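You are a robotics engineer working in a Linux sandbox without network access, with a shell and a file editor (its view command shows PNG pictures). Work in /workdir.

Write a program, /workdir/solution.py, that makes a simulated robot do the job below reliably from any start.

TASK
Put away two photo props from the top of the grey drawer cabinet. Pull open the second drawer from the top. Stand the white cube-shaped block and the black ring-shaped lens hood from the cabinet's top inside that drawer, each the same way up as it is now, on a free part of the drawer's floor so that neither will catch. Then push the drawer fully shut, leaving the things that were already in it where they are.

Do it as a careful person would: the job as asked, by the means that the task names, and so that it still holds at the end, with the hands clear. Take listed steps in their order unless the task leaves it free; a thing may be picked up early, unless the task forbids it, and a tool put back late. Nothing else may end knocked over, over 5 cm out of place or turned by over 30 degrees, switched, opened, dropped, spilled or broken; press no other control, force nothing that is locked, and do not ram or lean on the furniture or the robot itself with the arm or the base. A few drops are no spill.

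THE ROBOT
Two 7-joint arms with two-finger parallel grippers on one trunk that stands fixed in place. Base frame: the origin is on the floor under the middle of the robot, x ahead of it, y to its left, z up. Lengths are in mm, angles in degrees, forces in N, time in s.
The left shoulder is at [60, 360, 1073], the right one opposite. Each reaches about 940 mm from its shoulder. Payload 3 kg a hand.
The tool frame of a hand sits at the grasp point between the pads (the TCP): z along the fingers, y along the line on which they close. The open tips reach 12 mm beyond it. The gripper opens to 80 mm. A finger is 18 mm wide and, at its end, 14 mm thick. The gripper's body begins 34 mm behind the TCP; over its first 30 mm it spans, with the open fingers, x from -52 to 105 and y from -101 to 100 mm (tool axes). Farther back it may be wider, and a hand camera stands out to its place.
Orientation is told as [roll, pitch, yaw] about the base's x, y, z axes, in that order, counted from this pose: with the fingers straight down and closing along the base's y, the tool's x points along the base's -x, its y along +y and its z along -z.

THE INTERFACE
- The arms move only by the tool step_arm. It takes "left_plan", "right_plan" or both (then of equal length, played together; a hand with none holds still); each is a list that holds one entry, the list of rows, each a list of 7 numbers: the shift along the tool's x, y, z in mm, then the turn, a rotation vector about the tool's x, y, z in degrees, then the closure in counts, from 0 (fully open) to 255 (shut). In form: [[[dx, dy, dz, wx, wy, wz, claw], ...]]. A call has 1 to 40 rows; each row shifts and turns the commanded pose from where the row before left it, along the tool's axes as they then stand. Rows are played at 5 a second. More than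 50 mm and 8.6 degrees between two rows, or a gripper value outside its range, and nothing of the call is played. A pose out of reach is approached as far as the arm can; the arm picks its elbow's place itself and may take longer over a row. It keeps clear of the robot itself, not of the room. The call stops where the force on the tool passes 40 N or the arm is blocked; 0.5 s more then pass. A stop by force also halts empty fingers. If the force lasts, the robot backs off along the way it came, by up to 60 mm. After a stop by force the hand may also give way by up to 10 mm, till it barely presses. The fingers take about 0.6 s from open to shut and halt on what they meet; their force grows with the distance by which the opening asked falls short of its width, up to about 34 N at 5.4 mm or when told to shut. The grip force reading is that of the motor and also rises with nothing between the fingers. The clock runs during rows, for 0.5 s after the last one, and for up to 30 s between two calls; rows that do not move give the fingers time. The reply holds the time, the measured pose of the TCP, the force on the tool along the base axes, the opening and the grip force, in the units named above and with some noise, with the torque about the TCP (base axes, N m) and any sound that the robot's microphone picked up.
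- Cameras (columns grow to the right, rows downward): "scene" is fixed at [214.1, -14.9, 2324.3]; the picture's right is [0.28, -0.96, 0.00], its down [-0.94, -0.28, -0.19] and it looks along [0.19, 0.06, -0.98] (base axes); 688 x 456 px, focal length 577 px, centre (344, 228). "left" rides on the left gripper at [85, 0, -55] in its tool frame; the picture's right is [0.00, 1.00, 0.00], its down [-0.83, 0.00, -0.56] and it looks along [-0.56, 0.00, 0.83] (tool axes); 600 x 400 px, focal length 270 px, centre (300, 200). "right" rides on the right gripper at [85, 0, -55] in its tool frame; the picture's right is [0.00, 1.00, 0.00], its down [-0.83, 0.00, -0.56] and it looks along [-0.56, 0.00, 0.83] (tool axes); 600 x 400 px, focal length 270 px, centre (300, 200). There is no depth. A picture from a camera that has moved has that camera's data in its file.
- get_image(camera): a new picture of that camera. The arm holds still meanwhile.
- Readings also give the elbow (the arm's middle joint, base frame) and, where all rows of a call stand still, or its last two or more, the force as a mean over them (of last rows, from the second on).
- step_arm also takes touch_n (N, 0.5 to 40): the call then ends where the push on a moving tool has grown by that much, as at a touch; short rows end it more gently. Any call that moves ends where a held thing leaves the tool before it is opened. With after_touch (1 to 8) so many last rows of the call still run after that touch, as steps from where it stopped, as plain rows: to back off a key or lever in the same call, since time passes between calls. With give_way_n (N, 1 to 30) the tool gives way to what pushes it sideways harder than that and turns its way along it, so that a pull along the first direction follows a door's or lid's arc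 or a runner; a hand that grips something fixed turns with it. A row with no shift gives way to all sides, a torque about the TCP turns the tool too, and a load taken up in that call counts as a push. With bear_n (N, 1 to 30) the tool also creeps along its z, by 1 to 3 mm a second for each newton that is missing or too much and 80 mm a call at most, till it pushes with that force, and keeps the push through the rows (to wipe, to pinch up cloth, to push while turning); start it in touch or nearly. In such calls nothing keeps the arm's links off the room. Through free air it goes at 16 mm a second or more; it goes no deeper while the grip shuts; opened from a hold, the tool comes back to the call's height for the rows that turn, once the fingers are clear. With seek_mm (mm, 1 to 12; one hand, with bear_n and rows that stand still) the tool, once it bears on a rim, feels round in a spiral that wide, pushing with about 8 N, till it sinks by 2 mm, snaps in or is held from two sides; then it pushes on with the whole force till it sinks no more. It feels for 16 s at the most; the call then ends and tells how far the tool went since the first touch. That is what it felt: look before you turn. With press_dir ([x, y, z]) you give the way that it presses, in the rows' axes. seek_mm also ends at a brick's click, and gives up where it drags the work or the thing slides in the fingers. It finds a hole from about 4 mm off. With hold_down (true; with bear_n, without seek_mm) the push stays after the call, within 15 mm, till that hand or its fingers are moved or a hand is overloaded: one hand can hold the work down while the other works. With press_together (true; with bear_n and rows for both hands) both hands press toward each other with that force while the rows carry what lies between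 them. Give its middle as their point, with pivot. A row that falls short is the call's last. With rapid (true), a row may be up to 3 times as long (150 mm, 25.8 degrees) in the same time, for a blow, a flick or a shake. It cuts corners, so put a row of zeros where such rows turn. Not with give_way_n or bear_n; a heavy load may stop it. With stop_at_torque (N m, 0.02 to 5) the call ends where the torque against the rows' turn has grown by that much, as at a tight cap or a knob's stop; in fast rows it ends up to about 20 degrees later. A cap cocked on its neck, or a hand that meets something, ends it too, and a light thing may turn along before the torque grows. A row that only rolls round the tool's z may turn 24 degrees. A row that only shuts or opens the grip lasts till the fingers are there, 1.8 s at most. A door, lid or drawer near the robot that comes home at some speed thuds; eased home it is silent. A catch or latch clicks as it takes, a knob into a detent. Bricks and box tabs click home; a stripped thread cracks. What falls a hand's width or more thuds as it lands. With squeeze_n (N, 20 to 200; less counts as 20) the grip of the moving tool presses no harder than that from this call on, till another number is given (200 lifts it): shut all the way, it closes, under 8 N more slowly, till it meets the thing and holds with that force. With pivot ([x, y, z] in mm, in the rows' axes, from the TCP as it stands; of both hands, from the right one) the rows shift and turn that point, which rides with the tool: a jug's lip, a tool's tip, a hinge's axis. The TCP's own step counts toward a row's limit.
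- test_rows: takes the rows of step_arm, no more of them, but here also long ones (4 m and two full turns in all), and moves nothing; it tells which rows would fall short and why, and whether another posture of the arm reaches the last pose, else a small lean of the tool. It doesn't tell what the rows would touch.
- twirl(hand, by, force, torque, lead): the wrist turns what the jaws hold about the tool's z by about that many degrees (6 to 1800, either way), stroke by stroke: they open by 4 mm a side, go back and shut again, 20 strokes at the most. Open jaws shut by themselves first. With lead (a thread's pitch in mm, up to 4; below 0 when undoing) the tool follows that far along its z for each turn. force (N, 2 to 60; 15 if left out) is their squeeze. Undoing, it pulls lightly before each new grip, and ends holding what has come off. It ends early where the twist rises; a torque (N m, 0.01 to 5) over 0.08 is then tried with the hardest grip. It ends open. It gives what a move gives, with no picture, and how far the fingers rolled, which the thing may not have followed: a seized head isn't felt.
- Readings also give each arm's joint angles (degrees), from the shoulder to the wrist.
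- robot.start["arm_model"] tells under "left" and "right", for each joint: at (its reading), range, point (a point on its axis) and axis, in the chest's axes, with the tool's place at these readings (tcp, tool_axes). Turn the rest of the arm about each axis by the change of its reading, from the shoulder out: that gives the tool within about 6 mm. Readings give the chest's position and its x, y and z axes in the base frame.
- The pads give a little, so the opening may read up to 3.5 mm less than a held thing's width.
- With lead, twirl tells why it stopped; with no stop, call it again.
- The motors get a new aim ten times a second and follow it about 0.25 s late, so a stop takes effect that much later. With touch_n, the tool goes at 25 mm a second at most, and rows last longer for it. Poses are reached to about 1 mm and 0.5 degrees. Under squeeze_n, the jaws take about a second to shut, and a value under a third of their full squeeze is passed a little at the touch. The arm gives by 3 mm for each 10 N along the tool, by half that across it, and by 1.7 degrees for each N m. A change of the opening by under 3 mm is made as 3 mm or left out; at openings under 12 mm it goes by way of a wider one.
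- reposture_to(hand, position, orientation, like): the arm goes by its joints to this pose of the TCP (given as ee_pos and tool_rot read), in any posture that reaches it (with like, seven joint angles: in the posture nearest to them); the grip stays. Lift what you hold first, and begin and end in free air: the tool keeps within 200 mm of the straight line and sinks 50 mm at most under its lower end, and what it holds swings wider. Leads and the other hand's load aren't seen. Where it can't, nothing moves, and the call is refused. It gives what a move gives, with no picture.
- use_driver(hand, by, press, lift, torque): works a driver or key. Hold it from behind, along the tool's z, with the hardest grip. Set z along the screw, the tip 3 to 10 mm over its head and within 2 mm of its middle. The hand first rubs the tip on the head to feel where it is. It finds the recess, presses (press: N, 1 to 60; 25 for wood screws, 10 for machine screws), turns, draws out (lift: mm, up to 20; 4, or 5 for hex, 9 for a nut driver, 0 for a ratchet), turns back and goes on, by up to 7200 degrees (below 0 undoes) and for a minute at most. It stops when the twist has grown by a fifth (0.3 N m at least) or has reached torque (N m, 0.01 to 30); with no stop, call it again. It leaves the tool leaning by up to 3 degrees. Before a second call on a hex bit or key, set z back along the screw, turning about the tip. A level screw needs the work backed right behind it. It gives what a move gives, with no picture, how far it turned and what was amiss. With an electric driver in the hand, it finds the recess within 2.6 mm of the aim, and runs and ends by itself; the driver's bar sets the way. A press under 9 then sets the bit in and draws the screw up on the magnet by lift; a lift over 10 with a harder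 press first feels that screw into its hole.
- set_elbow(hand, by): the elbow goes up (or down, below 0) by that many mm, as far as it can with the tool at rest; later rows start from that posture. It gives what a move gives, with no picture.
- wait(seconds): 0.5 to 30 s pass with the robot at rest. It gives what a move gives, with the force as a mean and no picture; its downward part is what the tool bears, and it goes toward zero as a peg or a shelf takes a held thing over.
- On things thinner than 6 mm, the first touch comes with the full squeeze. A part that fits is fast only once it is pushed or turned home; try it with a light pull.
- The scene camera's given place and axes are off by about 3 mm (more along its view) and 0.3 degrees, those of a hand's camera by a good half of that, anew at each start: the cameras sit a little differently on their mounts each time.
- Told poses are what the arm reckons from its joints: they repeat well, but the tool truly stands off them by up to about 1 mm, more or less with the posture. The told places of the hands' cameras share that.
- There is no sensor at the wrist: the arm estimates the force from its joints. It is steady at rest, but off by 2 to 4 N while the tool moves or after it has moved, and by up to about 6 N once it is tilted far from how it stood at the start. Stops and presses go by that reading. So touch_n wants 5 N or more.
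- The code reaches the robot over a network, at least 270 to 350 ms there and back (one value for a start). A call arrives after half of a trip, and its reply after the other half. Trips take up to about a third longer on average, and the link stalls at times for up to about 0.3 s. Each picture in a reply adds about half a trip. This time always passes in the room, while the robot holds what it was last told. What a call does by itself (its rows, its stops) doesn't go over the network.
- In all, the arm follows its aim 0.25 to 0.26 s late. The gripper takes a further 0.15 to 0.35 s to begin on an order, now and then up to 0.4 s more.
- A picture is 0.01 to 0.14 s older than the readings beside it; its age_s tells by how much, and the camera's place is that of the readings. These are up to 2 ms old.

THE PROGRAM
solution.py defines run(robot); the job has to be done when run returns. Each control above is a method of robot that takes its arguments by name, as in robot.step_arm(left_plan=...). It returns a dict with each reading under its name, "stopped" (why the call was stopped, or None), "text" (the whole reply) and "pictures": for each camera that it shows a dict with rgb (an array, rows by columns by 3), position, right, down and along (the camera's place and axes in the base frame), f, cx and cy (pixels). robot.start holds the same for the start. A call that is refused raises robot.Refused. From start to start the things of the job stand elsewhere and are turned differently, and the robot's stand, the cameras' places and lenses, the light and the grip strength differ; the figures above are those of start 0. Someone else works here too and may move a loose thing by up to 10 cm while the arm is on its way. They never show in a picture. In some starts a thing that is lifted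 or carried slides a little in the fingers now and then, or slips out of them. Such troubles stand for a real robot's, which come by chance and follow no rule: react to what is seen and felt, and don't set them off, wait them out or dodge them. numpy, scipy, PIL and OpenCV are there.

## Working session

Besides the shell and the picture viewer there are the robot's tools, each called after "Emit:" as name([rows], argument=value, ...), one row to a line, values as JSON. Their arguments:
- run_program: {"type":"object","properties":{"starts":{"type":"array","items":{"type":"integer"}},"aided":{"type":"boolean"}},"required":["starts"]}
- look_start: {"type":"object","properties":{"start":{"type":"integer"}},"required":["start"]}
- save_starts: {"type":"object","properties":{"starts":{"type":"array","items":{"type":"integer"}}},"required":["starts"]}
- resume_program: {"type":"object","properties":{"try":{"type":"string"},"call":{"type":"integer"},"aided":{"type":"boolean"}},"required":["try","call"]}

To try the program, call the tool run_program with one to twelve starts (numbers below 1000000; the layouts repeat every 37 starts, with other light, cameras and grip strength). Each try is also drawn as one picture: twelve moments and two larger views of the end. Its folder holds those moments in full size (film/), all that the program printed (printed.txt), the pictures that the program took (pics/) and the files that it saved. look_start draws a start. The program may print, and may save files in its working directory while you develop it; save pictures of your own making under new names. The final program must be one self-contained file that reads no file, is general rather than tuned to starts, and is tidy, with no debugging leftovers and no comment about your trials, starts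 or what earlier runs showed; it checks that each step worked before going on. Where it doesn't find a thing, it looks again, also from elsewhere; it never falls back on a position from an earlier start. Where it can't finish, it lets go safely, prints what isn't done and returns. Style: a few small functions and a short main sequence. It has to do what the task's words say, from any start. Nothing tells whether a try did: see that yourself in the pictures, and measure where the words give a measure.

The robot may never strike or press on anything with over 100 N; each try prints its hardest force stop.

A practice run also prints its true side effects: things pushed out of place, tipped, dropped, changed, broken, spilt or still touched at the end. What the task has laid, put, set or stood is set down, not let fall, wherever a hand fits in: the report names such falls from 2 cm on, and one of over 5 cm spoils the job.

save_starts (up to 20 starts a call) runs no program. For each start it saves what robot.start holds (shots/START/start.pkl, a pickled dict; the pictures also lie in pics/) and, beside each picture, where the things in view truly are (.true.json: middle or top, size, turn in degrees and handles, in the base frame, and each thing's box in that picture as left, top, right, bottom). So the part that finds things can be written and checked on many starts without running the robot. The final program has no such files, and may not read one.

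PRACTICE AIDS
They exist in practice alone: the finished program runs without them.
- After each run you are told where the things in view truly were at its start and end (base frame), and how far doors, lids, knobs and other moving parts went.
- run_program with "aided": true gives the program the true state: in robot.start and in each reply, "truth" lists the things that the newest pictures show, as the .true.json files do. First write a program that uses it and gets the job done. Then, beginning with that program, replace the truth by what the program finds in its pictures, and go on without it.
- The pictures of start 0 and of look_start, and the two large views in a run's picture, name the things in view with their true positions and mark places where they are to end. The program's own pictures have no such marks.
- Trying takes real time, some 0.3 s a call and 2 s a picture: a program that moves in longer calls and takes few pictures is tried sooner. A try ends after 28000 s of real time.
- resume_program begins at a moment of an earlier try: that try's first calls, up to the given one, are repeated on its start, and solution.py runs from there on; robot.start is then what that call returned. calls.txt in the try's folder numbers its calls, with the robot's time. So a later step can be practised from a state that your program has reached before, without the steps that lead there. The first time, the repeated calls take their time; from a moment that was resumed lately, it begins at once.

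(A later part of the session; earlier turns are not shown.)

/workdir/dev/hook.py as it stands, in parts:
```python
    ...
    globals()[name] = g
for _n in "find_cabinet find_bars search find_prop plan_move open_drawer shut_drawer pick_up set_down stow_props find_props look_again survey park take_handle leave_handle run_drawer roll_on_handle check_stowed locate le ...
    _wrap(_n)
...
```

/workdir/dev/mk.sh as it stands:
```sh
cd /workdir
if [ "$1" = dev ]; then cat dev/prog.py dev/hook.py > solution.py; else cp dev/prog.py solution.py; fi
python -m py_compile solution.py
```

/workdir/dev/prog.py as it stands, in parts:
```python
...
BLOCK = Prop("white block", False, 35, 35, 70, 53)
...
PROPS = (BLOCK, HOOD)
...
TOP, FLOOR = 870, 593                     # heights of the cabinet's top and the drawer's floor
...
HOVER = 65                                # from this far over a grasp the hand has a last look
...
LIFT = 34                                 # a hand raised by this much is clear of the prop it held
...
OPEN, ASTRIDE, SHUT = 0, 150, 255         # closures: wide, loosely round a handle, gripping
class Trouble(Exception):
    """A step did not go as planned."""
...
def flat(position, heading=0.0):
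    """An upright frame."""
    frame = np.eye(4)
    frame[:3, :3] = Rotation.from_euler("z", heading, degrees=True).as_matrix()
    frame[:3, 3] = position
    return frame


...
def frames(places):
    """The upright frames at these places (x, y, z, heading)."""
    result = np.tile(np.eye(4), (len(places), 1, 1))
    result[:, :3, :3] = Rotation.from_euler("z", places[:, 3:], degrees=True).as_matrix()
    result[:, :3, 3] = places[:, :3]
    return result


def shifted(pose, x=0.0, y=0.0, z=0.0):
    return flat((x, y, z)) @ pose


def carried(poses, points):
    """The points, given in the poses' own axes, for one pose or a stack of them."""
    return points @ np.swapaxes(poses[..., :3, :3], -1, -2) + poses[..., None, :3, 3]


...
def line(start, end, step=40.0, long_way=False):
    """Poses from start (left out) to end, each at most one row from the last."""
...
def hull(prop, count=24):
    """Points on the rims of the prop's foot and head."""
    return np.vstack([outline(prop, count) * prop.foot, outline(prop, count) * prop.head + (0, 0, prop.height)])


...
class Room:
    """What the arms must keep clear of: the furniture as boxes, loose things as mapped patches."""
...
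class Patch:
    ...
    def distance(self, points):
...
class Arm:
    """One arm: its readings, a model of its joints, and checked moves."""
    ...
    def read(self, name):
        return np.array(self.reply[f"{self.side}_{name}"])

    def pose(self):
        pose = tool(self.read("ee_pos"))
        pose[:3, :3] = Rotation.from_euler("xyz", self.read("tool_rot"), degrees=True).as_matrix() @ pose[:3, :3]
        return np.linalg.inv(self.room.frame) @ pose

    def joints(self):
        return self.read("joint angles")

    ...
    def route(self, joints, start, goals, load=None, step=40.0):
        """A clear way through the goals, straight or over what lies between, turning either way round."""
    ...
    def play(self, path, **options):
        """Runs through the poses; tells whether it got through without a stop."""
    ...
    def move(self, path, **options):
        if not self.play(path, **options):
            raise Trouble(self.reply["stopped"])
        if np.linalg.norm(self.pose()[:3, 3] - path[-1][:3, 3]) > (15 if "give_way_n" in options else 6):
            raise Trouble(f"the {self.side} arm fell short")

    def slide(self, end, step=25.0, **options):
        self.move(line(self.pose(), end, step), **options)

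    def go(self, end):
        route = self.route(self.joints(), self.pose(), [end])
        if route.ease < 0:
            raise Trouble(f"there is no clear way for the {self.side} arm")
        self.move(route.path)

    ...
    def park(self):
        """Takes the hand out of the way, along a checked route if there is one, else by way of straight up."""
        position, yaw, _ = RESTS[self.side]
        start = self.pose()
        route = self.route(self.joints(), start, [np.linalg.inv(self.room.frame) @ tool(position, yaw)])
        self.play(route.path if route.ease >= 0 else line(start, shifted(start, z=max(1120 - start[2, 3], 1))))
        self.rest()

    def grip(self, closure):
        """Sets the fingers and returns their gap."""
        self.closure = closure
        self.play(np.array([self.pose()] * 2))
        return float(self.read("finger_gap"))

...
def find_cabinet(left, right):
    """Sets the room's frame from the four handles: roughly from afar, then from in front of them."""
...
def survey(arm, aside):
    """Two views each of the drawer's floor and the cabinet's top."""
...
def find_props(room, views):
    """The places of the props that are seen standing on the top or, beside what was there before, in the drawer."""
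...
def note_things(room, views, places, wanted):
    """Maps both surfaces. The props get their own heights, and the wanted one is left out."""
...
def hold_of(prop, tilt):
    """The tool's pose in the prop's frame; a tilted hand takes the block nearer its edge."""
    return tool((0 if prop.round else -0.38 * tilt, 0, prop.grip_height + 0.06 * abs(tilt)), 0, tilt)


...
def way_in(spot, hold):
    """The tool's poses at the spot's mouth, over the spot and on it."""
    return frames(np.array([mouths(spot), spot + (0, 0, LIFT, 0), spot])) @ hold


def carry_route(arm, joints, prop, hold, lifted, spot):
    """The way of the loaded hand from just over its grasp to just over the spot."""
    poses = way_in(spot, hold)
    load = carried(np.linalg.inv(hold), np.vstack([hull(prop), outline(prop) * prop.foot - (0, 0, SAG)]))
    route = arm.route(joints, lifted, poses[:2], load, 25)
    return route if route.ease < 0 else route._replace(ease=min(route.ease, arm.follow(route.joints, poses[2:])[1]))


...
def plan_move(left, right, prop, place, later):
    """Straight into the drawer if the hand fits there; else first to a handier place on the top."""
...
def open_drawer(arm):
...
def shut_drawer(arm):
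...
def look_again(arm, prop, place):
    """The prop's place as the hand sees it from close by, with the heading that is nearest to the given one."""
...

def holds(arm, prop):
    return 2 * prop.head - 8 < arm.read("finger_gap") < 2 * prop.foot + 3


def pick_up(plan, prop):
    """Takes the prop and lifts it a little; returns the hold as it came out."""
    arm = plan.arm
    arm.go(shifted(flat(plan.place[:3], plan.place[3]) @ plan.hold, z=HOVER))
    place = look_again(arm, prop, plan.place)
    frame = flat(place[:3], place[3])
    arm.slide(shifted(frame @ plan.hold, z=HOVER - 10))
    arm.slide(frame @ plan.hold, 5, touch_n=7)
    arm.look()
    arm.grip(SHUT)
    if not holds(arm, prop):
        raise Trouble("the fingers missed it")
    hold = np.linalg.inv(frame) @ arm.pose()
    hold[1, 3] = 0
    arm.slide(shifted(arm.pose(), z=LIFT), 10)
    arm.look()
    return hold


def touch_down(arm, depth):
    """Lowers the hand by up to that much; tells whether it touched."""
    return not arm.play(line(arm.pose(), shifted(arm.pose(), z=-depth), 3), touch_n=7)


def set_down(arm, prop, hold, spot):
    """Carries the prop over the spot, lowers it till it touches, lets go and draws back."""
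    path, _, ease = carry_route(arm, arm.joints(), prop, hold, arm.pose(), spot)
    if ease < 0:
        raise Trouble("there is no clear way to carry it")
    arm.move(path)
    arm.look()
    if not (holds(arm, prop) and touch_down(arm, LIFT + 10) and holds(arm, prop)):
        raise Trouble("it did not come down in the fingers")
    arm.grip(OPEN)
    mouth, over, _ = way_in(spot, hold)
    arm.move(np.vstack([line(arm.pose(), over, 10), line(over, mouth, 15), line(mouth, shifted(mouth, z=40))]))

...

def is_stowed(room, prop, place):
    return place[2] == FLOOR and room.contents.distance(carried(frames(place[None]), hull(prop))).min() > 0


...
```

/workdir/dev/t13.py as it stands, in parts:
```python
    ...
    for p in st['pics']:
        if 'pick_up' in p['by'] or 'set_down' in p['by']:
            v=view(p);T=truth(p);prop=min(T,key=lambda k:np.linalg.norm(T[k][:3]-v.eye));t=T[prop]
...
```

View /workdir/dev/o.png

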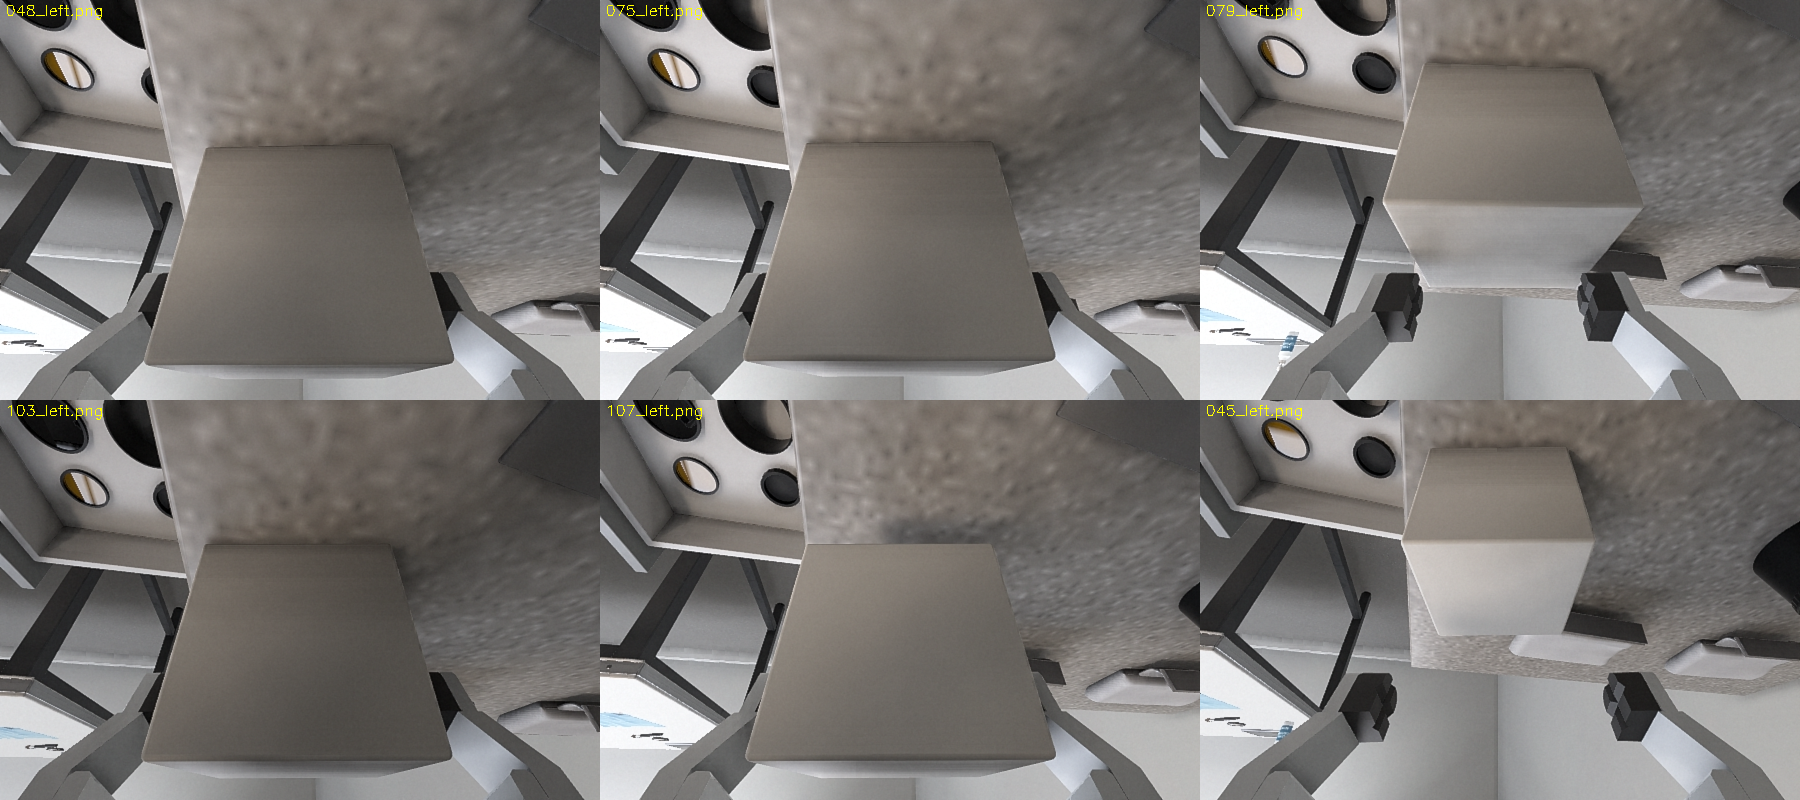

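```bash
cd /workdir; cat > dev/exp1.py <<'E'

def run(robot):
    np.set_printoptions(precision=1, suppress=True, linewidth=200)
    room = Room(); arm = Arm(robot, "left", room)
    def block():
        T = robot.get_image(camera="left")["truth"]
        t = [t for t in (T["things"] if isinstance(T, dict) else T) if "block" in t["name"]][0]
        return np.array(t["centre"], float), t["yaw"], t.get("tilt")
    hold = hold_of(BLOCK, 20)
    for squeeze in (200, 200, 200, 22, 22, 22, 200, 200):
        c, yaw, tilt = block()
        yaw = 328 + (yaw - 328 + 45) % 90 - 45
        grasp = flat((c[0], c[1], TOP), yaw) @ hold
        arm.slide(shifted(grasp, z=arm.pose()[2, 3] - grasp[2, 3]))
        arm.slide(grasp, 10)
        arm.closure = SHUT
        arm.play(np.array([arm.pose()] * 2), squeeze_n=squeeze)
        out = [squeeze, (float(arm.read("finger_gap")), float(arm.read("finger_force")))]
        ok = arm.play(line(arm.pose(), shifted(grasp, z=34), 10))
        out += [ok, (float(arm.read("finger_gap")), float(arm.read("finger_force")))]
        if ok:
            ok = arm.play(np.vstack([line(shifted(grasp, z=34), shifted(grasp, x=60, z=34), 15), line(shifted(grasp, x=60, z=34), shifted(grasp, z=34), 15)]))
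            out += [ok, (float(arm.read("finger_gap")), float(arm.read("finger_force")))]
        if ok:
            arm.play(line(arm.pose(), shifted(grasp, z=0), 10))
        arm.grip(OPEN)
        print(*out, block())
E
cat dev/prog.py dev/exp1.py > solution.py
```

```text
(no output)
```

Emit:
resume_program(try="012_start20", call=36, aided=true)

```text
start 20: the program crashed; ended at 128 s after 33 calls; force stops 0; side effects: none; picture: runs/013_start20/film.png
truly, at the start (base frame, mm): second gear cabinet drawer middle [770.0, 275.0, 609.0], slid to 0.0 (shut 0.0, open 445.0); square display block middle [667.0, 142.0, 905.0], turned -30.0 degrees; fifty-five millimetre lens hood middle [810.0, 320.0, 891.0], turned -46.0 degrees; grey card middle [661.0, 336.0, 871.0], turned -51.0 degrees
truly, at the end (base frame, mm): second gear cabinet drawer middle [524.0, 29.0, 609.0], slid to 348.0 (shut 0.0, open 445.0); square display block middle [697.0, 147.0, 905.0], turned -28.0 degrees; second gear cabinet drawer inside top [569.0, 74.0, 593.0], turned -45.0 degrees; fifty-five millimetre lens hood middle [810.0, 320.0, 891.0], turned -46.0 degrees; short spare divider middle [849.0, 130.0, 887.0], turned 58.0 degrees; grey card middle [661.0, 336.0, 871.0], turned -51.0 degrees; top gear cabinet drawer middle [770.0, 275.0, 744.0], slid to 0.0 (shut 0.0, open 445.0); short spare divider middle [981.0, 280.0, 887.0], turned 19.0 degrees; sixty-seven millimetre lens hood middle [583.0, 6.0, 618.0], turned -135.0 degrees; rear lens cap middle [661.0, -74.0, 598.0], turned -135.0 degrees; fifty-two millimetre lens hood middle [421.0, 166.0, 608.0], turned -135.0 degrees; fifty-two millimetre polarising filter middle [454.0, -33.0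, 596.0], turned -135.0 degrees; pen pot middle [796.0, 584.0, 919.0], turned -135.0 degrees; sixty-seven millimetre neutral density filter middle [518.0, -103.0, 596.0], turned -135.0 degrees
truly, parts that move: second gear cabinet drawer slides from 0 (shut) to 445 (open) mm: 0 at the start, 0 to 348 on the way, 348 at the end; top gear cabinet drawer slides from 0 (shut) to 445 (open) mm: 0 at the start, 0 to 0 on the way, 0 at the end; third gear cabinet drawer slides from 0 (shut) to 445 (open) mm: 0 at the start, 0 to 0 on the way, 0 at the end; bottom gear cabinet drawer slides from 0 (shut) to 445 (open) mm: 0 at the start, 0 to 0 on the way, 0 at the end
200 (69.8, 44.1) False (58.2, 0.0) (array([660., 145., 905.]), -31.0, 0)
200 (69.8, 44.3) False (60.0, 0.1) (array([656., 147., 905.]), -31.0, 0)
200 (69.8, 43.9) True (69.8, 43.6) False (42.8, 0.1) (array([700., 145., 905.]), -29.0, 0)
22 (69.8, 21.1) True (69.8, 21.1) True (69.8, 21.5) (array([697., 147., 905.]), -28.0, 0)
Traceback (most recent call last):
  File "solution.py", line 885, in run
    arm.slide(shifted(grasp, z=arm.pose()[2, 3] - grasp[2, 3]))
    ~~~~~~~~~^^^^^^^^^^^^^^^^^^^^^^^^^^^^^^^^^^^^^^^^^^^^^^^^^^
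  File "solution.py", line 300, in slide
    self.move(line(self.pose(), end, step), **options)
    ~~~~~~~~~^^^^^^^^^^^^^^^^^^^^^^^^^^^^^^^^^^^^^^^^^
  File "solution.py", line 297, in move
    raise Trouble(f"the {self.side} arm fell short")
<run_path>.Trouble: the left arm fell short
```

```bash
cd /workdir; sed -i 's/for squeeze in (200, 200, 200, 22, 22, 22, 200, 200)/for squeeze in (22, 22, 22, 22, 200, 200, 200)/; s/^        arm.slide(shifted(grasp, z=arm.pose()\[2, 3\] - grasp\[2, 3\]))/        arm.play(line(arm.pose(), shifted(grasp, z=arm.pose()[2, 3] - grasp[2, 3]))); print("   ", arm.joints(), arm.pose()[:3,3]-grasp[:3,3], arm.reply["stopped"])/' dev/exp1.py; cat dev/prog.py dev/exp1.py > solution.py
```

```text
(no output)
```

Emit:
resume_program(try="012_start20", call=36, aided=true)

```text
start 20: the program ran to its end; ended at 168 s after 63 calls; force stops 0; side effects: none; picture: runs/014_start20/film.png
truly, at the start (base frame, mm): second gear cabinet drawer middle [770.0, 275.0, 609.0], slid to 0.0 (shut 0.0, open 445.0); square display block middle [667.0, 142.0, 905.0], turned -30.0 degrees; fifty-five millimetre lens hood middle [810.0, 320.0, 891.0], turned -46.0 degrees; grey card middle [661.0, 336.0, 871.0], turned -51.0 degrees
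truly, at the end (base frame, mm): second gear cabinet drawer middle [524.0, 29.0, 609.0], slid to 348.0 (shut 0.0, open 445.0); square display block middle [665.0, 139.0, 905.0], turned -30.0 degrees; second gear cabinet drawer inside top [569.0, 74.0, 593.0], turned -45.0 degrees; fifty-five millimetre lens hood middle [810.0, 320.0, 891.0], turned -46.0 degrees; short spare divider middle [836.0, 134.0, 887.0], turned 52.0 degrees; grey card middle [661.0, 336.0, 871.0], turned -51.0 degrees; top gear cabinet drawer middle [770.0, 275.0, 744.0], slid to 0.0 (shut 0.0, open 445.0); sixty-seven millimetre lens hood middle [583.0, 6.0, 618.0], turned -135.0 degrees; short spare divider middle [981.0, 280.0, 887.0], turned 19.0 degrees; rear lens cap middle [661.0, -74.0, 598.0], turned -135.0 degrees; fifty-two millimetre lens hood middle [421.0, 166.0, 608.0], turned -135.0 degrees; fifty-two millimetre polarising filter middle [454.0, -33.0, 596.0], turned -135.0 degrees; sixty-seven millimetre neutral density filter middle [518.0, -103.0, 596.0], turned -135.0 degrees; sixty-seven millimetre ultraviolet filter middle [387.0, 25.0, 596.0], turned -135.0 degrees
truly, parts that move: second gear cabinet drawer slides from 0 (shut) to 445 (open) mm: 0 at the start, 0 to 348 on the way, 348 at the end; top gear cabinet drawer slides from 0 (shut) to 445 (open) mm: 0 at the start, 0 to 0 on the way, 0 at the end
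    [ 54.9  24.7 -34.9 119.7  39.9  24.6 -39.8] [ 0.4  0.3 -0.6] None
22 (69.8, 20.8) True (69.8, 20.6) True (69.8, 20.7) (array([668., 141., 905.]), -30.0, 0)
    [ 54.4  24.7 -34.3 119.6  39.8  24.2 -39.3] [-0.   0.3 -0.3] None
22 (69.8, 19.4) True (69.8, 19.7) True (69.8, 20.6) (array([667., 140., 905.]), -30.0, 0)
    [ 55.6  24.7 -35.4 119.9  41.1  24.2 -40.3] [-0.1  0.2  0.3] None
22 (69.8, 21.7) True (69.8, 21.8) True (69.8, 22.2) (array([667., 139., 905.]), -30.0, 0)
    [ 55.1  24.7 -34.8 119.6  40.4  24.4 -39.6] [ 0.7 -0.3  0.8] None
22 (70.0, 21.1) True (70.0, 20.7) True (70.0, 20.8) (array([666., 139., 905.]), -30.0, 0)
    [ 56.4  24.9 -36.  119.7  40.8  24.7 -39.6] [ 0.1 -0.7  0.6] None
200 (69.8, 44.0) True (69.8, 43.8) True (69.8, 43.7) (array([667., 139., 905.]), -30.0, 0)
    [ 55.4  24.7 -35.2 119.7  40.3  24.6 -39.6] [-0.3  0.4  0.5] None
200 (69.8, 44.2) True (69.8, 43.7) True (69.8, 44.6) (array([667., 139., 905.]), -30.0, 0)
    [ 55.7  24.8 -35.4 119.7  41.6  24.6 -40.5] [-0.4  0.   0.5] None
200 (69.8, 43.8) True (69.8, 43.4) True (69.8, 43.7) (array([665., 139., 905.]), -30.0, 0)
```

```bash
cd /workdir; sed -i 's/for squeeze in (22, 22, 22, 22, 200, 200, 200)/for squeeze in (200, 200, 200, 200, 200)/; s/hold = hold_of(BLOCK, 20)/hold = tool((0, 0, 46))/; s/x=60/x=-20, y=40/g' dev/exp1.py; cat dev/prog.py dev/exp1.py > solution.py
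```

```text
(no output)
```

Emit:
resume_program(try="012_start20", call=35, aided=true)

```text
start 20: the program ran to its end; ended at 139 s after 45 calls; force stops 1, the hardest at 40 N; side effects: none; picture: runs/015_start20/film.png
truly, at the start (base frame, mm): second gear cabinet drawer middle [770.0, 275.0, 609.0], slid to 0.0 (shut 0.0, open 445.0); square display block middle [667.0, 142.0, 905.0], turned -30.0 degrees; fifty-five millimetre lens hood middle [810.0, 320.0, 891.0], turned -46.0 degrees; grey card middle [661.0, 336.0, 871.0], turned -51.0 degrees
truly, at the end (base frame, mm): second gear cabinet drawer middle [524.0, 29.0, 609.0], slid to 348.0 (shut 0.0, open 445.0); square display block middle [664.0, 140.0, 905.0], turned -32.0 degrees; second gear cabinet drawer inside top [569.0, 74.0, 593.0], turned -45.0 degrees; fifty-five millimetre lens hood middle [810.0, 320.0, 891.0], turned -46.0 degrees; short spare divider middle [836.0, 134.0, 887.0], turned 52.0 degrees; grey card middle [661.0, 336.0, 871.0], turned -51.0 degrees; top gear cabinet drawer middle [770.0, 275.0, 744.0], slid to 0.0 (shut 0.0, open 445.0); sixty-seven millimetre lens hood middle [583.0, 6.0, 618.0], turned -135.0 degrees; short spare divider middle [981.0, 280.0, 887.0], turned 19.0 degrees; rear lens cap middle [661.0, -74.0, 598.0], turned -135.0 degrees; fifty-two millimetre lens hood middle [421.0, 166.0, 608.0], turned -135.0 degrees; fifty-two millimetre polarising filter middle [454.0, -33.0, 596.0], turned -135.0 degrees; sixty-seven millimetre neutral density filter middle [518.0, -103.0, 596.0], turned -135.0 degrees; sixty-seven millimetre ultraviolet filter middle [387.0, 25.0, 596.0], turned -135.0 degrees; fifty-five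 millimetre yellow filter middle [579.0, -163.0, 596.0], turned -135.0 degrees
truly, parts that move: second gear cabinet drawer slides from 0 (shut) to 445 (open) mm: 0 at the start, 0 to 348 on the way, 348 at the end; top gear cabinet drawer slides from 0 (shut) to 445 (open) mm: 0 at the start, 0 to 0 on the way, 0 at the end; third gear cabinet drawer slides from 0 (shut) to 445 (open) mm: 0 at the start, 0 to 0 on the way, 0 at the end; bottom gear cabinet drawer slides from 0 (shut) to 445 (open) mm: 0 at the start, 0 to 0 on the way, 0 at the end
    [ 57.3  28.5 -43.  101.9  22.2  58.6 -23.9] [-0.1  0.5 63.3] None
200 (69.8, 44.0) True (69.6, 44.0) True (69.4, 44.1) (array([665., 143., 905.]), -31.0, 0)
    [ 56.4  30.6 -41.6 103.9  24.5  54.6 -26.3] [ 0.8  0.6 31.2] None
200 (69.8, 44.1) True (69.8, 43.7) True (69.8, 43.8) (array([665., 142., 905.]), -31.0, 0)
    [ 54.5  32.8 -38.7 104.8  25.8  51.4 -27.4] [-0.6 -0.2 -0.1] None
200 (69.8, 44.0) True (69.8, 44.2) True (69.8, 44.0) (array([665., 141., 905.]), -31.0, 0)
    [ 55.3  33.4 -39.8 104.3  26.3  52.3 -27.2] [-0.6  0.1  0.1] None
200 (69.8, 44.2) True (69.8, 43.9) True (69.8, 43.9) (array([664., 141., 905.]), -31.0, 0)
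    [ 55.   32.8 -39.2 104.9  25.9  51.3 -27.4] [0.3 0.5 0.6] None
200 (69.8, 44.0) True (69.8, 44.2) True (69.8, 43.6) (array([664., 140., 905.]), -32.0, 0)
```

```bash
cd /workdir; cp dev/prog.py dev/prog_v3.py
python - <<'E'
import re
s=open('dev/prog.py').read()
old=s[s.index('def holds(arm, prop):'):]
new='''def holds(arm, prop):
    return 2 * prop.head - 8 < arm.read("finger_gap") < 2 * prop.foot + 3 and arm.read("finger_force") > 8


def take(plan, prop):
    """Closes the fingers on the prop; returns the hold as it came out."""
    arm = plan.arm
    arm.go(shifted(flat(plan.place[:3], plan.place[3]) @ plan.hold, z=HOVER))
    place = look_again(arm, prop, plan.place)
    frame = flat(place[:3], place[3])
    arm.slide(shifted(frame @ plan.hold, z=HOVER - 10))
    arm.slide(frame @ plan.hold, 5, touch_n=7)
    arm.grip(SHUT)
    if not holds(arm, prop):
        raise Trouble("the fingers missed it")
    hold = np.linalg.inv(frame) @ arm.pose()
    hold[1, 3] = 0
    return hold


def touch_down(arm, depth):
    """Lowers the hand by up to that much; tells whether it touched."""
    return not arm.play(line(arm.pose(), shifted(arm.pose(), z=-depth), 3), touch_n=7)


def set_down(arm, prop, hold, spot):
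    """Carries the prop over the spot, lowers it till it touches, lets go and draws back."""
    lifted = shifted(arm.pose(), z=LIFT)
    path, _, ease = carry_route(arm, arm.joints(), prop, hold, lifted, spot)
    if ease < 0:
        raise Trouble("there is no clear way to carry it")
    arm.move(np.vstack([line(arm.pose(), lifted, 12), path]))
    if not (holds(arm, prop) and touch_down(arm, LIFT + 10) and holds(arm, prop)):
        raise Trouble("it did not come down in the fingers")
    arm.grip(OPEN)
    mouth, over, _ = way_in(spot, hold)
    arm.move(np.vstack([line(arm.pose(), over, 10), line(over, mouth, 15), line(mouth, shifted(mouth, z=40))]))


def let_go(arm):
    """Ends a move that went wrong: sets down what is still held, and lifts the open hand away."""
    if arm.closure == SHUT and any(holds(arm, prop) for prop in PROPS):
        touch_down(arm, 330)
    arm.grip(OPEN)
    arm.play(line(arm.pose(), shifted(arm.pose(), z=LIFT), 10), touch_n=10)


def stands_free(room, prop, place):
    return place[2] == FLOOR and room.contents.distance(carried(frames(place[None]), hull(prop))).min() > 0


def stow_props(left, right):
    """Looks, moves the first prop that is not yet stowed, and so on till both are seen in the drawer."""
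    room, asides, placed = left.room, [0], set()
    for _ in range(16):
        views = survey(left, asides[-1])
        places = find_props(room, views)
        placed = {prop for prop in placed if prop not in places or stands_free(room, prop, places[prop])}
        waiting = [prop for prop in PROPS if prop not in placed or prop not in places]
        if not waiting:
            return
        prop = waiting[0]
        if prop not in places:
            if len(asides) > 2:
                raise Trouble(f"the {prop.name} is not to be seen standing anywhere")
            asides.append(70 if len(asides) == 1 else -70)
            continue
        note_things(room, views, places, prop)
        plan = plan_move(left, right, prop, places[prop], waiting[1] if waiting[1:] else None)
        try:
            set_down(plan.arm, prop, take(plan, prop), plan.spot)
            placed.add(prop)
        except Trouble as trouble:
            print(f"{prop.name}: {trouble}")
            let_go(plan.arm)
        if plan.arm is right:
            right.park()
    raise Trouble("too many moves went wrong")


def run(robot):
    room = Room()
    left, right = Arm(robot, "left", room), Arm(robot, "right", room)
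    find_cabinet(left, right)
    open_drawer(left)
    stow_props(left, right)
    shut_drawer(left)
    left.park()
'''
s=s.replace(old,new)
s=s.replace("route = arm.route(joints, lifted, poses[:2], load, 25)","route = arm.route(joints, lifted, poses[:2], load, 35)")
open('dev/prog.py','w').write(s)
E
sed -i 's/ pick_up set_down/ take set_down/' dev/hook.py; sed -i 's/is_stowed/stands_free/' dev/rp.py; sed -i "s/'pick_up' in p\['by'\] or 'set_down' in p\['by'\]/'take' in p['by']/" dev/t13.py; sh dev/mk.sh dev
```

```text
(no output)
```

Emit:
run_program(starts=[1,2,3,5,6,7,8,9,10,11,13,20], aided=true)

```text
start 1: the program ran to its end; ended at 301 s after 117 calls; force stops 0; side effects: none; picture: runs/016_start1/film.png
truly, at the start (base frame, mm): second gear cabinet drawer middle [805.0, 311.0, 609.0], slid to 0.0 (shut 0.0, open 445.0); square display block middle [807.0, 62.0, 905.0], turned 151.0 degrees; fifty-five millimetre lens hood middle [942.0, 457.0, 891.0], turned 9.0 degrees; grey card middle [696.0, 371.0, 871.0], turned -51.0 degrees
truly, at the end (base frame, mm): second gear cabinet drawer middle [805.0, 311.0, 609.0], slid to 0.0 (shut 0.0, open 445.0)
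truly, parts that move: second gear cabinet drawer slides from 0 (shut) to 445 (open) mm: 0 at the start, 0 to 399.6 on the way, 0 at the end; top gear cabinet drawer slides from 0 (shut) to 445 (open) mm: 0 at the start, 0 to 0 on the way, 0 at the end; third gear cabinet drawer slides from 0 (shut) to 445 (open) mm: 0 at the start, 0 to 0 on the way, 0 at the end; bottom gear cabinet drawer slides from 0 (shut) to 445 (open) mm: 0 at the start, 0 to 0 on the way, 0 at the end

start 2: the program ran to its end; ended at 280 s after 114 calls; force stops 0; side effects: none; picture: runs/016_start2/film.png
truly, at the start (base frame, mm): second gear cabinet drawer middle [805.0, 311.0, 609.0], slid to 0.0 (shut 0.0, open 445.0); square display block middle [734.0, 222.0, 905.0], turned 8.0 degrees; fifty-five millimetre lens hood middle [848.0, 340.0, 891.0], turned 1.0 degrees; grey card middle [696.0, 371.0, 871.0], turned -51.0 degrees
truly, at the end (base frame, mm): second gear cabinet drawer middle [805.0, 311.0, 609.0], slid to -0.0 (shut 0.0, open 445.0)
truly, parts that move: second gear cabinet drawer slides from 0 (shut) to 445 (open) mm: 0 at the start, 0 to 399.5 on the way, -0 at the end; top gear cabinet drawer slides from 0 (shut) to 445 (open) mm: 0 at the start, 0 to 0 on the way, 0 at the end; third gear cabinet drawer slides from 0 (shut) to 445 (open) mm: 0 at the start, 0 to 0 on the way, 0 at the end; bottom gear cabinet drawer slides from 0 (shut) to 445 (open) mm: 0 at the start, 0 to 0 on the way, 0 at the end
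lens hood: stopped in row 7 (left hand): the held thing left the tool; the commanded pose is now the measured one

start 3: the program ran to its end; ended at 247 s after 94 calls; force stops 0; side effects: none; picture: runs/016_start3/film.png
truly, at the start (base frame, mm): second gear cabinet drawer middle [911.0, 275.0, 609.0], slid to 0.0 (shut 0.0, open 445.0); square display block middle [867.0, 51.0, 905.0], turned -150.0 degrees; fifty-five millimetre lens hood middle [897.0, 239.0, 891.0], turned -163.0 degrees; grey card middle [803.0, 336.0, 871.0], turned -51.0 degrees; boxed flash middle [555.0, 739.0, 1177.0], turned -42.0 degrees; pen middle [917.0, 564.0, 945.0], turned 46.0 degrees; pen middle [910.0, 590.0, 945.0], turned -16.0 degrees; pencil middle [946.0, 553.0, 959.0], turned 105.0 degrees
truly, at the end (base frame, mm): second gear cabinet drawer middle [911.0, 275.0, 609.0], slid to -0.0 (shut 0.0, open 445.0)
truly, parts that move: second gear cabinet drawer slides from 0 (shut) to 445 (open) mm: 0 at the start, 0 to 397.9 on the way, -0 at the end; top gear cabinet drawer slides from 0 (shut) to 445 (open) mm: 0 at the start, 0 to 0 on the way, 0 at the end; third gear cabinet drawer slides from 0 (shut) to 445 (open) mm: 0 at the start, 0 to 0 on the way, 0 at the end; bottom gear cabinet drawer slides from 0 (shut) to 445 (open) mm: 0 at the start, 0 to 0 on the way, 0 at the end

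start 5: the program ran to its end; ended at 240 s after 96 calls; force stops 0; side effects: none; picture: runs/016_start5/film.png
truly, at the start (base frame, mm): second gear cabinet drawer middle [841.0, 204.0, 609.0], slid to 0.0 (shut 0.0, open 445.0); square display block middle [680.0, 98.0, 905.0], turned 14.0 degrees; fifty-five millimetre lens hood middle [887.0, 322.0, 891.0], turned -29.0 degrees; grey card middle [732.0, 265.0, 871.0], turned -51.0 degrees
truly, at the end (base frame, mm): second gear cabinet drawer middle [841.0, 204.0, 609.0], slid to -0.0 (shut 0.0, open 445.0)
truly, parts that move: second gear cabinet drawer slides from 0 (shut) to 445 (open) mm: 0 at the start, 0 to 389.2 on the way, -0 at the end; top gear cabinet drawer slides from 0 (shut) to 445 (open) mm: 0 at the start, 0 to 0 on the way, 0 at the end; third gear cabinet drawer slides from 0 (shut) to 445 (open) mm: 0 at the start, 0 to 0 on the way, 0 at the end; bottom gear cabinet drawer slides from 0 (shut) to 445 (open) mm: 0 at the start, 0 to 0 on the way, 0 at the end

start 6: the program ran to its end; ended at 262 s after 94 calls; force stops 0; side effects: none; picture: runs/016_start6/film.png
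truly, at the start (base frame, mm): second gear cabinet drawer middle [805.0, 310.0, 609.0], slid to 0.0 (shut 0.0, open 445.0); square display block middle [592.0, 269.0, 905.0], turned 38.0 degrees; fifty-five millimetre lens hood middle [950.0, 431.0, 891.0], turned 166.0 degrees; grey card middle [697.0, 371.0, 871.0], turned -51.0 degrees; pen middle [811.0, 600.0, 945.0], turned 46.0 degrees; pencil middle [840.0, 588.0, 959.0], turned 105.0 degrees; pen middle [804.0, 625.0, 945.0], turned -16.0 degrees; pencil middle [823.0, 649.0, 959.0], turned -74.0 degrees
truly, at the end (base frame, mm): second gear cabinet drawer middle [805.0, 310.0, 609.0], slid to -0.0 (shut 0.0, open 445.0)
truly, parts that move: second gear cabinet drawer slides from 0 (shut) to 445 (open) mm: 0 at the start, 0 to 399.7 on the way, -0 at the end; top gear cabinet drawer slides from 0 (shut) to 445 (open) mm: 0 at the start, 0 to 0 on the way, 0 at the end; third gear cabinet drawer slides from 0 (shut) to 445 (open) mm: 0 at the start, 0 to 0 on the way, 0 at the end; bottom gear cabinet drawer slides from 0 (shut) to 445 (open) mm: 0 at the start, 0 to 0 on the way, 0 at the end

start 7: the program ran to its end; ended at 241 s after 94 calls; force stops 0; side effects: none; picture: runs/016_start7/film.png
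truly, at the start (base frame, mm): second gear cabinet drawer middle [841.0, 346.0, 609.0], slid to 0.0 (shut 0.0, open 445.0); square display block middle [897.0, 358.0, 905.0], turned -127.0 degrees; fifty-five millimetre lens hood middle [821.0, 520.0, 891.0], turned 48.0 degrees; grey card middle [732.0, 407.0, 871.0], turned -51.0 degrees; short spare divider middle [907.0, 204.0, 887.0], turned 52.0 degrees
truly, at the end (base frame, mm): second gear cabinet drawer middle [841.0, 346.0, 609.0], slid to 0.0 (shut 0.0, open 445.0)
truly, parts that move: second gear cabinet drawer slides from 0 (shut) to 445 (open) mm: 0 at the start, 0 to 398.8 on the way, 0 at the end; top gear cabinet drawer slides from 0 (shut) to 445 (open) mm: 0 at the start, 0 to 0 on the way, 0 at the end; third gear cabinet drawer slides from 0 (shut) to 445 (open) mm: 0 at the start, 0 to 0 on the way, 0 at the end; bottom gear cabinet drawer slides from 0 (shut) to 445 (open) mm: 0 at the start, 0 to 0 on the way, 0 at the end

start 8: the program ran to its end; ended at 126 s after 52 calls; force stops 0; side effects: display block tipped; display block was dropped, not set down; square display block was let fall 27 cm into its place; picture: runs/016_start8/film.png
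truly, at the start (base frame, mm): second gear cabinet drawer middle [841.0, 275.0, 609.0], slid to 0.0 (shut 0.0, open 445.0); square display block middle [660.0, 197.0, 905.0], turned -73.0 degrees; fifty-five millimetre lens hood middle [931.0, 439.0, 891.0], turned 78.0 degrees; grey card middle [732.0, 336.0, 871.0], turned -51.0 degrees; boxed flash middle [484.0, 739.0, 1177.0], turned -42.0 degrees
truly, at the end (base frame, mm): second gear cabinet drawer middle [558.0, -7.0, 609.0], slid to 399.6 (shut 0.0, open 445.0); square display block middle [567.0, 245.0, 628.0], turned -129.0 degrees; second gear cabinet drawer inside top [603.0, 38.0, 593.0], turned -45.0 degrees; fifty-five millimetre lens hood middle [931.0, 439.0, 891.0], turned 78.0 degrees
truly, parts that move: second gear cabinet drawer slides from 0 (shut) to 445 (open) mm: 0 at the start, 0 to 399.6 on the way, 399.6 at the end; top gear cabinet drawer slides from 0 (shut) to 445 (open) mm: 0 at the start, 0 to 0 on the way, -0 at the end; third gear cabinet drawer slides from 0 (shut) to 445 (open) mm: 0 at the start, 0 to 0 on the way, 0 at the end; bottom gear cabinet drawer slides from 0 (shut) to 445 (open) mm: 0 at the start, 0 to 0 on the way, 0 at the end
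white block: stopped in row 18 (left hand): the held thing left the tool; the commanded pose is now the measured one
EXC Trouble('it is out of reach')

start 9: the program ran to its end; ended at 246 s after 96 calls; force stops 0; side effects: none; picture: runs/016_start9/film.png
truly, at the start (base frame, mm): second gear cabinet drawer middle [805.0, 310.0, 609.0], slid to 0.0 (shut 0.0, open 445.0); square display block middle [776.0, 247.0, 905.0], turned -122.0 degrees; fifty-five millimetre lens hood middle [861.0, 431.0, 891.0], turned 122.0 degrees; grey card middle [697.0, 371.0, 871.0], turned -51.0 degrees; pen middle [811.0, 600.0, 945.0], turned 46.0 degrees; pencil middle [840.0, 588.0, 959.0], turned 105.0 degrees; pen middle [804.0, 625.0, 945.0], turned -16.0 degrees; pencil middle [823.0, 649.0, 959.0], turned -74.0 degrees; pen middle [859.0, 611.0, 945.0], turned 163.0 degrees; short spare divider middle [871.0, 169.0, 887.0], turned 52.0 degrees; marker pen middle [845.0, 629.0, 941.0], turned -28.0 degrees; pen pot middle [832.0, 619.0, 919.0], turned -135.0 degrees
truly, at the end (base frame, mm): second gear cabinet drawer middle [805.0, 310.0, 609.0], slid to -0.0 (shut 0.0, open 445.0)
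truly, parts that move: second gear cabinet drawer slides from 0 (shut) to 445 (open) mm: 0 at the start, 0 to 399 on the way, -0 at the end; top gear cabinet drawer slides from 0 (shut) to 445 (open) mm: 0 at the start, 0 to 0 on the way, 0 at the end; third gear cabinet drawer slides from 0 (shut) to 445 (open) mm: 0 at the start, 0 to 0 on the way, 0 at the end; bottom gear cabinet drawer slides from 0 (shut) to 445 (open) mm: 0 at the start, 0 to 0 on the way, 0 at the end

start 10: the program ran to its end; ended at 235 s after 94 calls; force stops 0; side effects: none; picture: runs/016_start10/film.png
truly, at the start (base frame, mm): second gear cabinet drawer middle [841.0, 275.0, 609.0], slid to 0.0 (shut 0.0, open 445.0); square display block middle [802.0, 48.0, 905.0], turned 146.0 degrees; fifty-five millimetre lens hood middle [835.0, 463.0, 891.0], turned -38.0 degrees; grey card middle [732.0, 336.0, 871.0], turned -51.0 degrees; short spare divider middle [907.0, 134.0, 887.0], turned 52.0 degrees
truly, at the end (base frame, mm): second gear cabinet drawer middle [841.0, 275.0, 609.0], slid to -0.0 (shut 0.0, open 445.0)
truly, parts that move: second gear cabinet drawer slides from 0 (shut) to 445 (open) mm: 0 at the start, 0 to 397.5 on the way, -0 at the end; top gear cabinet drawer slides from 0 (shut) to 445 (open) mm: 0 at the start, 0 to 0 on the way, 0 at the end; third gear cabinet drawer slides from 0 (shut) to 445 (open) mm: 0 at the start, 0 to 0 on the way, 0 at the end; bottom gear cabinet drawer slides from 0 (shut) to 445 (open) mm: 0 at the start, 0 to 0 on the way, 0 at the end

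start 11: the program ran to its end; ended at 108 s after 55 calls; force stops 0; side effects: display block tipped; hood was pushed out of place; picture: runs/016_start11/film.png
truly, at the start (base frame, mm): second gear cabinet drawer middle [805.0, 240.0, 609.0], slid to 0.0 (shut 0.0, open 445.0); square display block middle [597.0, 192.0, 905.0], turned 123.0 degrees; fifty-five millimetre lens hood middle [854.0, 277.0, 891.0], turned 45.0 degrees; grey card middle [696.0, 301.0, 871.0], turned -51.0 degrees; pencil middle [840.0, 517.0, 959.0], turned 105.0 degrees; pen middle [803.0, 555.0, 945.0], turned -16.0 degrees; pen pot middle [831.0, 548.0, 919.0], turned -135.0 degrees
truly, at the end (base frame, mm): second gear cabinet drawer middle [545.0, -21.0, 609.0], slid to 368.3 (shut 0.0, open 445.0); square display block middle [493.0, -48.0, 632.0], turned -179.0 degrees; second gear cabinet drawer inside top [590.0, 25.0, 593.0], turned -45.0 degrees; fifty-five millimetre lens hood middle [854.0, 277.0, 891.0], turned 45.0 degrees
truly, parts that move: second gear cabinet drawer slides from 0 (shut) to 445 (open) mm: 0 at the start, 0 to 368.5 on the way, 368.3 at the end; top gear cabinet drawer slides from 0 (shut) to 445 (open) mm: 0 at the start, 0 to 0 on the way, 0 at the end; third gear cabinet drawer slides from 0 (shut) to 445 (open) mm: 0 at the start, 0 to 0 on the way, 0 at the end; bottom gear cabinet drawer slides from 0 (shut) to 445 (open) mm: 0 at the start, 0 to 0 on the way, 0 at the end
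white block: stopped in row 10 (left hand): the held thing left the tool; the commanded pose is now the measured one
EXC Trouble('it is out of reach')

start 13: the program ran to its end; ended at 324 s after 131 calls; force stops 0; side effects: none; picture: runs/016_start13/film.png
truly, at the start (base frame, mm): second gear cabinet drawer middle [805.0, 310.0, 609.0], slid to 0.0 (shut 0.0, open 445.0); square display block middle [923.0, 54.0, 905.0], turned -119.0 degrees; fifty-five millimetre lens hood middle [751.0, 238.0, 891.0], turned 71.0 degrees; grey card middle [697.0, 371.0, 871.0], turned -51.0 degrees; pen middle [811.0, 600.0, 945.0], turned 46.0 degrees; pencil middle [840.0, 588.0, 959.0], turned 105.0 degrees; pen middle [804.0, 625.0, 945.0], turned -16.0 degrees; boxed flash middle [449.0, 774.0, 1177.0], turned -42.0 degrees; pencil middle [823.0, 649.0, 959.0], turned -74.0 degrees; pen middle [859.0, 611.0, 945.0], turned 163.0 degrees; marker pen middle [845.0, 629.0, 941.0], turned -28.0 degrees; pen pot middle [832.0, 619.0, 919.0], turned -135.0 degrees
truly, at the end (base frame, mm): second gear cabinet drawer middle [805.0, 310.0, 609.0], slid to -0.0 (shut 0.0, open 445.0)
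truly, parts that move: second gear cabinet drawer slides from 0 (shut) to 445 (open) mm: 0 at the start, 0 to 397.5 on the way, -0 at the end; top gear cabinet drawer slides from 0 (shut) to 445 (open) mm: 0 at the start, 0 to 0 on the way, 0 at the end; third gear cabinet drawer slides from 0 (shut) to 445 (open) mm: 0 at the start, 0 to 0 on the way, 0 at the end; bottom gear cabinet drawer slides from 0 (shut) to 445 (open) mm: 0 at the start, 0 to 0 on the way, 0 at the end
white block: it is no longer where it was seen

start 20: the program ran to its end; ended at 226 s after 94 calls; force stops 0; side effects: none; picture: runs/016_start20/film.png
truly, at the start (base frame, mm): second gear cabinet drawer middle [770.0, 275.0, 609.0], slid to 0.0 (shut 0.0, open 445.0); square display block middle [667.0, 142.0, 905.0], turned -30.0 degrees; fifty-five millimetre lens hood middle [810.0, 320.0, 891.0], turned -46.0 degrees; grey card middle [661.0, 336.0, 871.0], turned -51.0 degrees
truly, at the end (base frame, mm): second gear cabinet drawer middle [770.0, 275.0, 609.0], slid to -0.0 (shut 0.0, open 445.0)
truly, parts that move: second gear cabinet drawer slides from 0 (shut) to 445 (open) mm: 0 at the start, 0 to 348.2 on the way, -0 at the end; top gear cabinet drawer slides from 0 (shut) to 445 (open) mm: 0 at the start, 0 to 0 on the way, 0 at the end; third gear cabinet drawer slides from 0 (shut) to 445 (open) mm: 0 at the start, 0 to 0 on the way, 0 at the end; bottom gear cabinet drawer slides from 0 (shut) to 445 (open) mm: 0 at the start, 0 to 0 on the way, 0 at the end
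```

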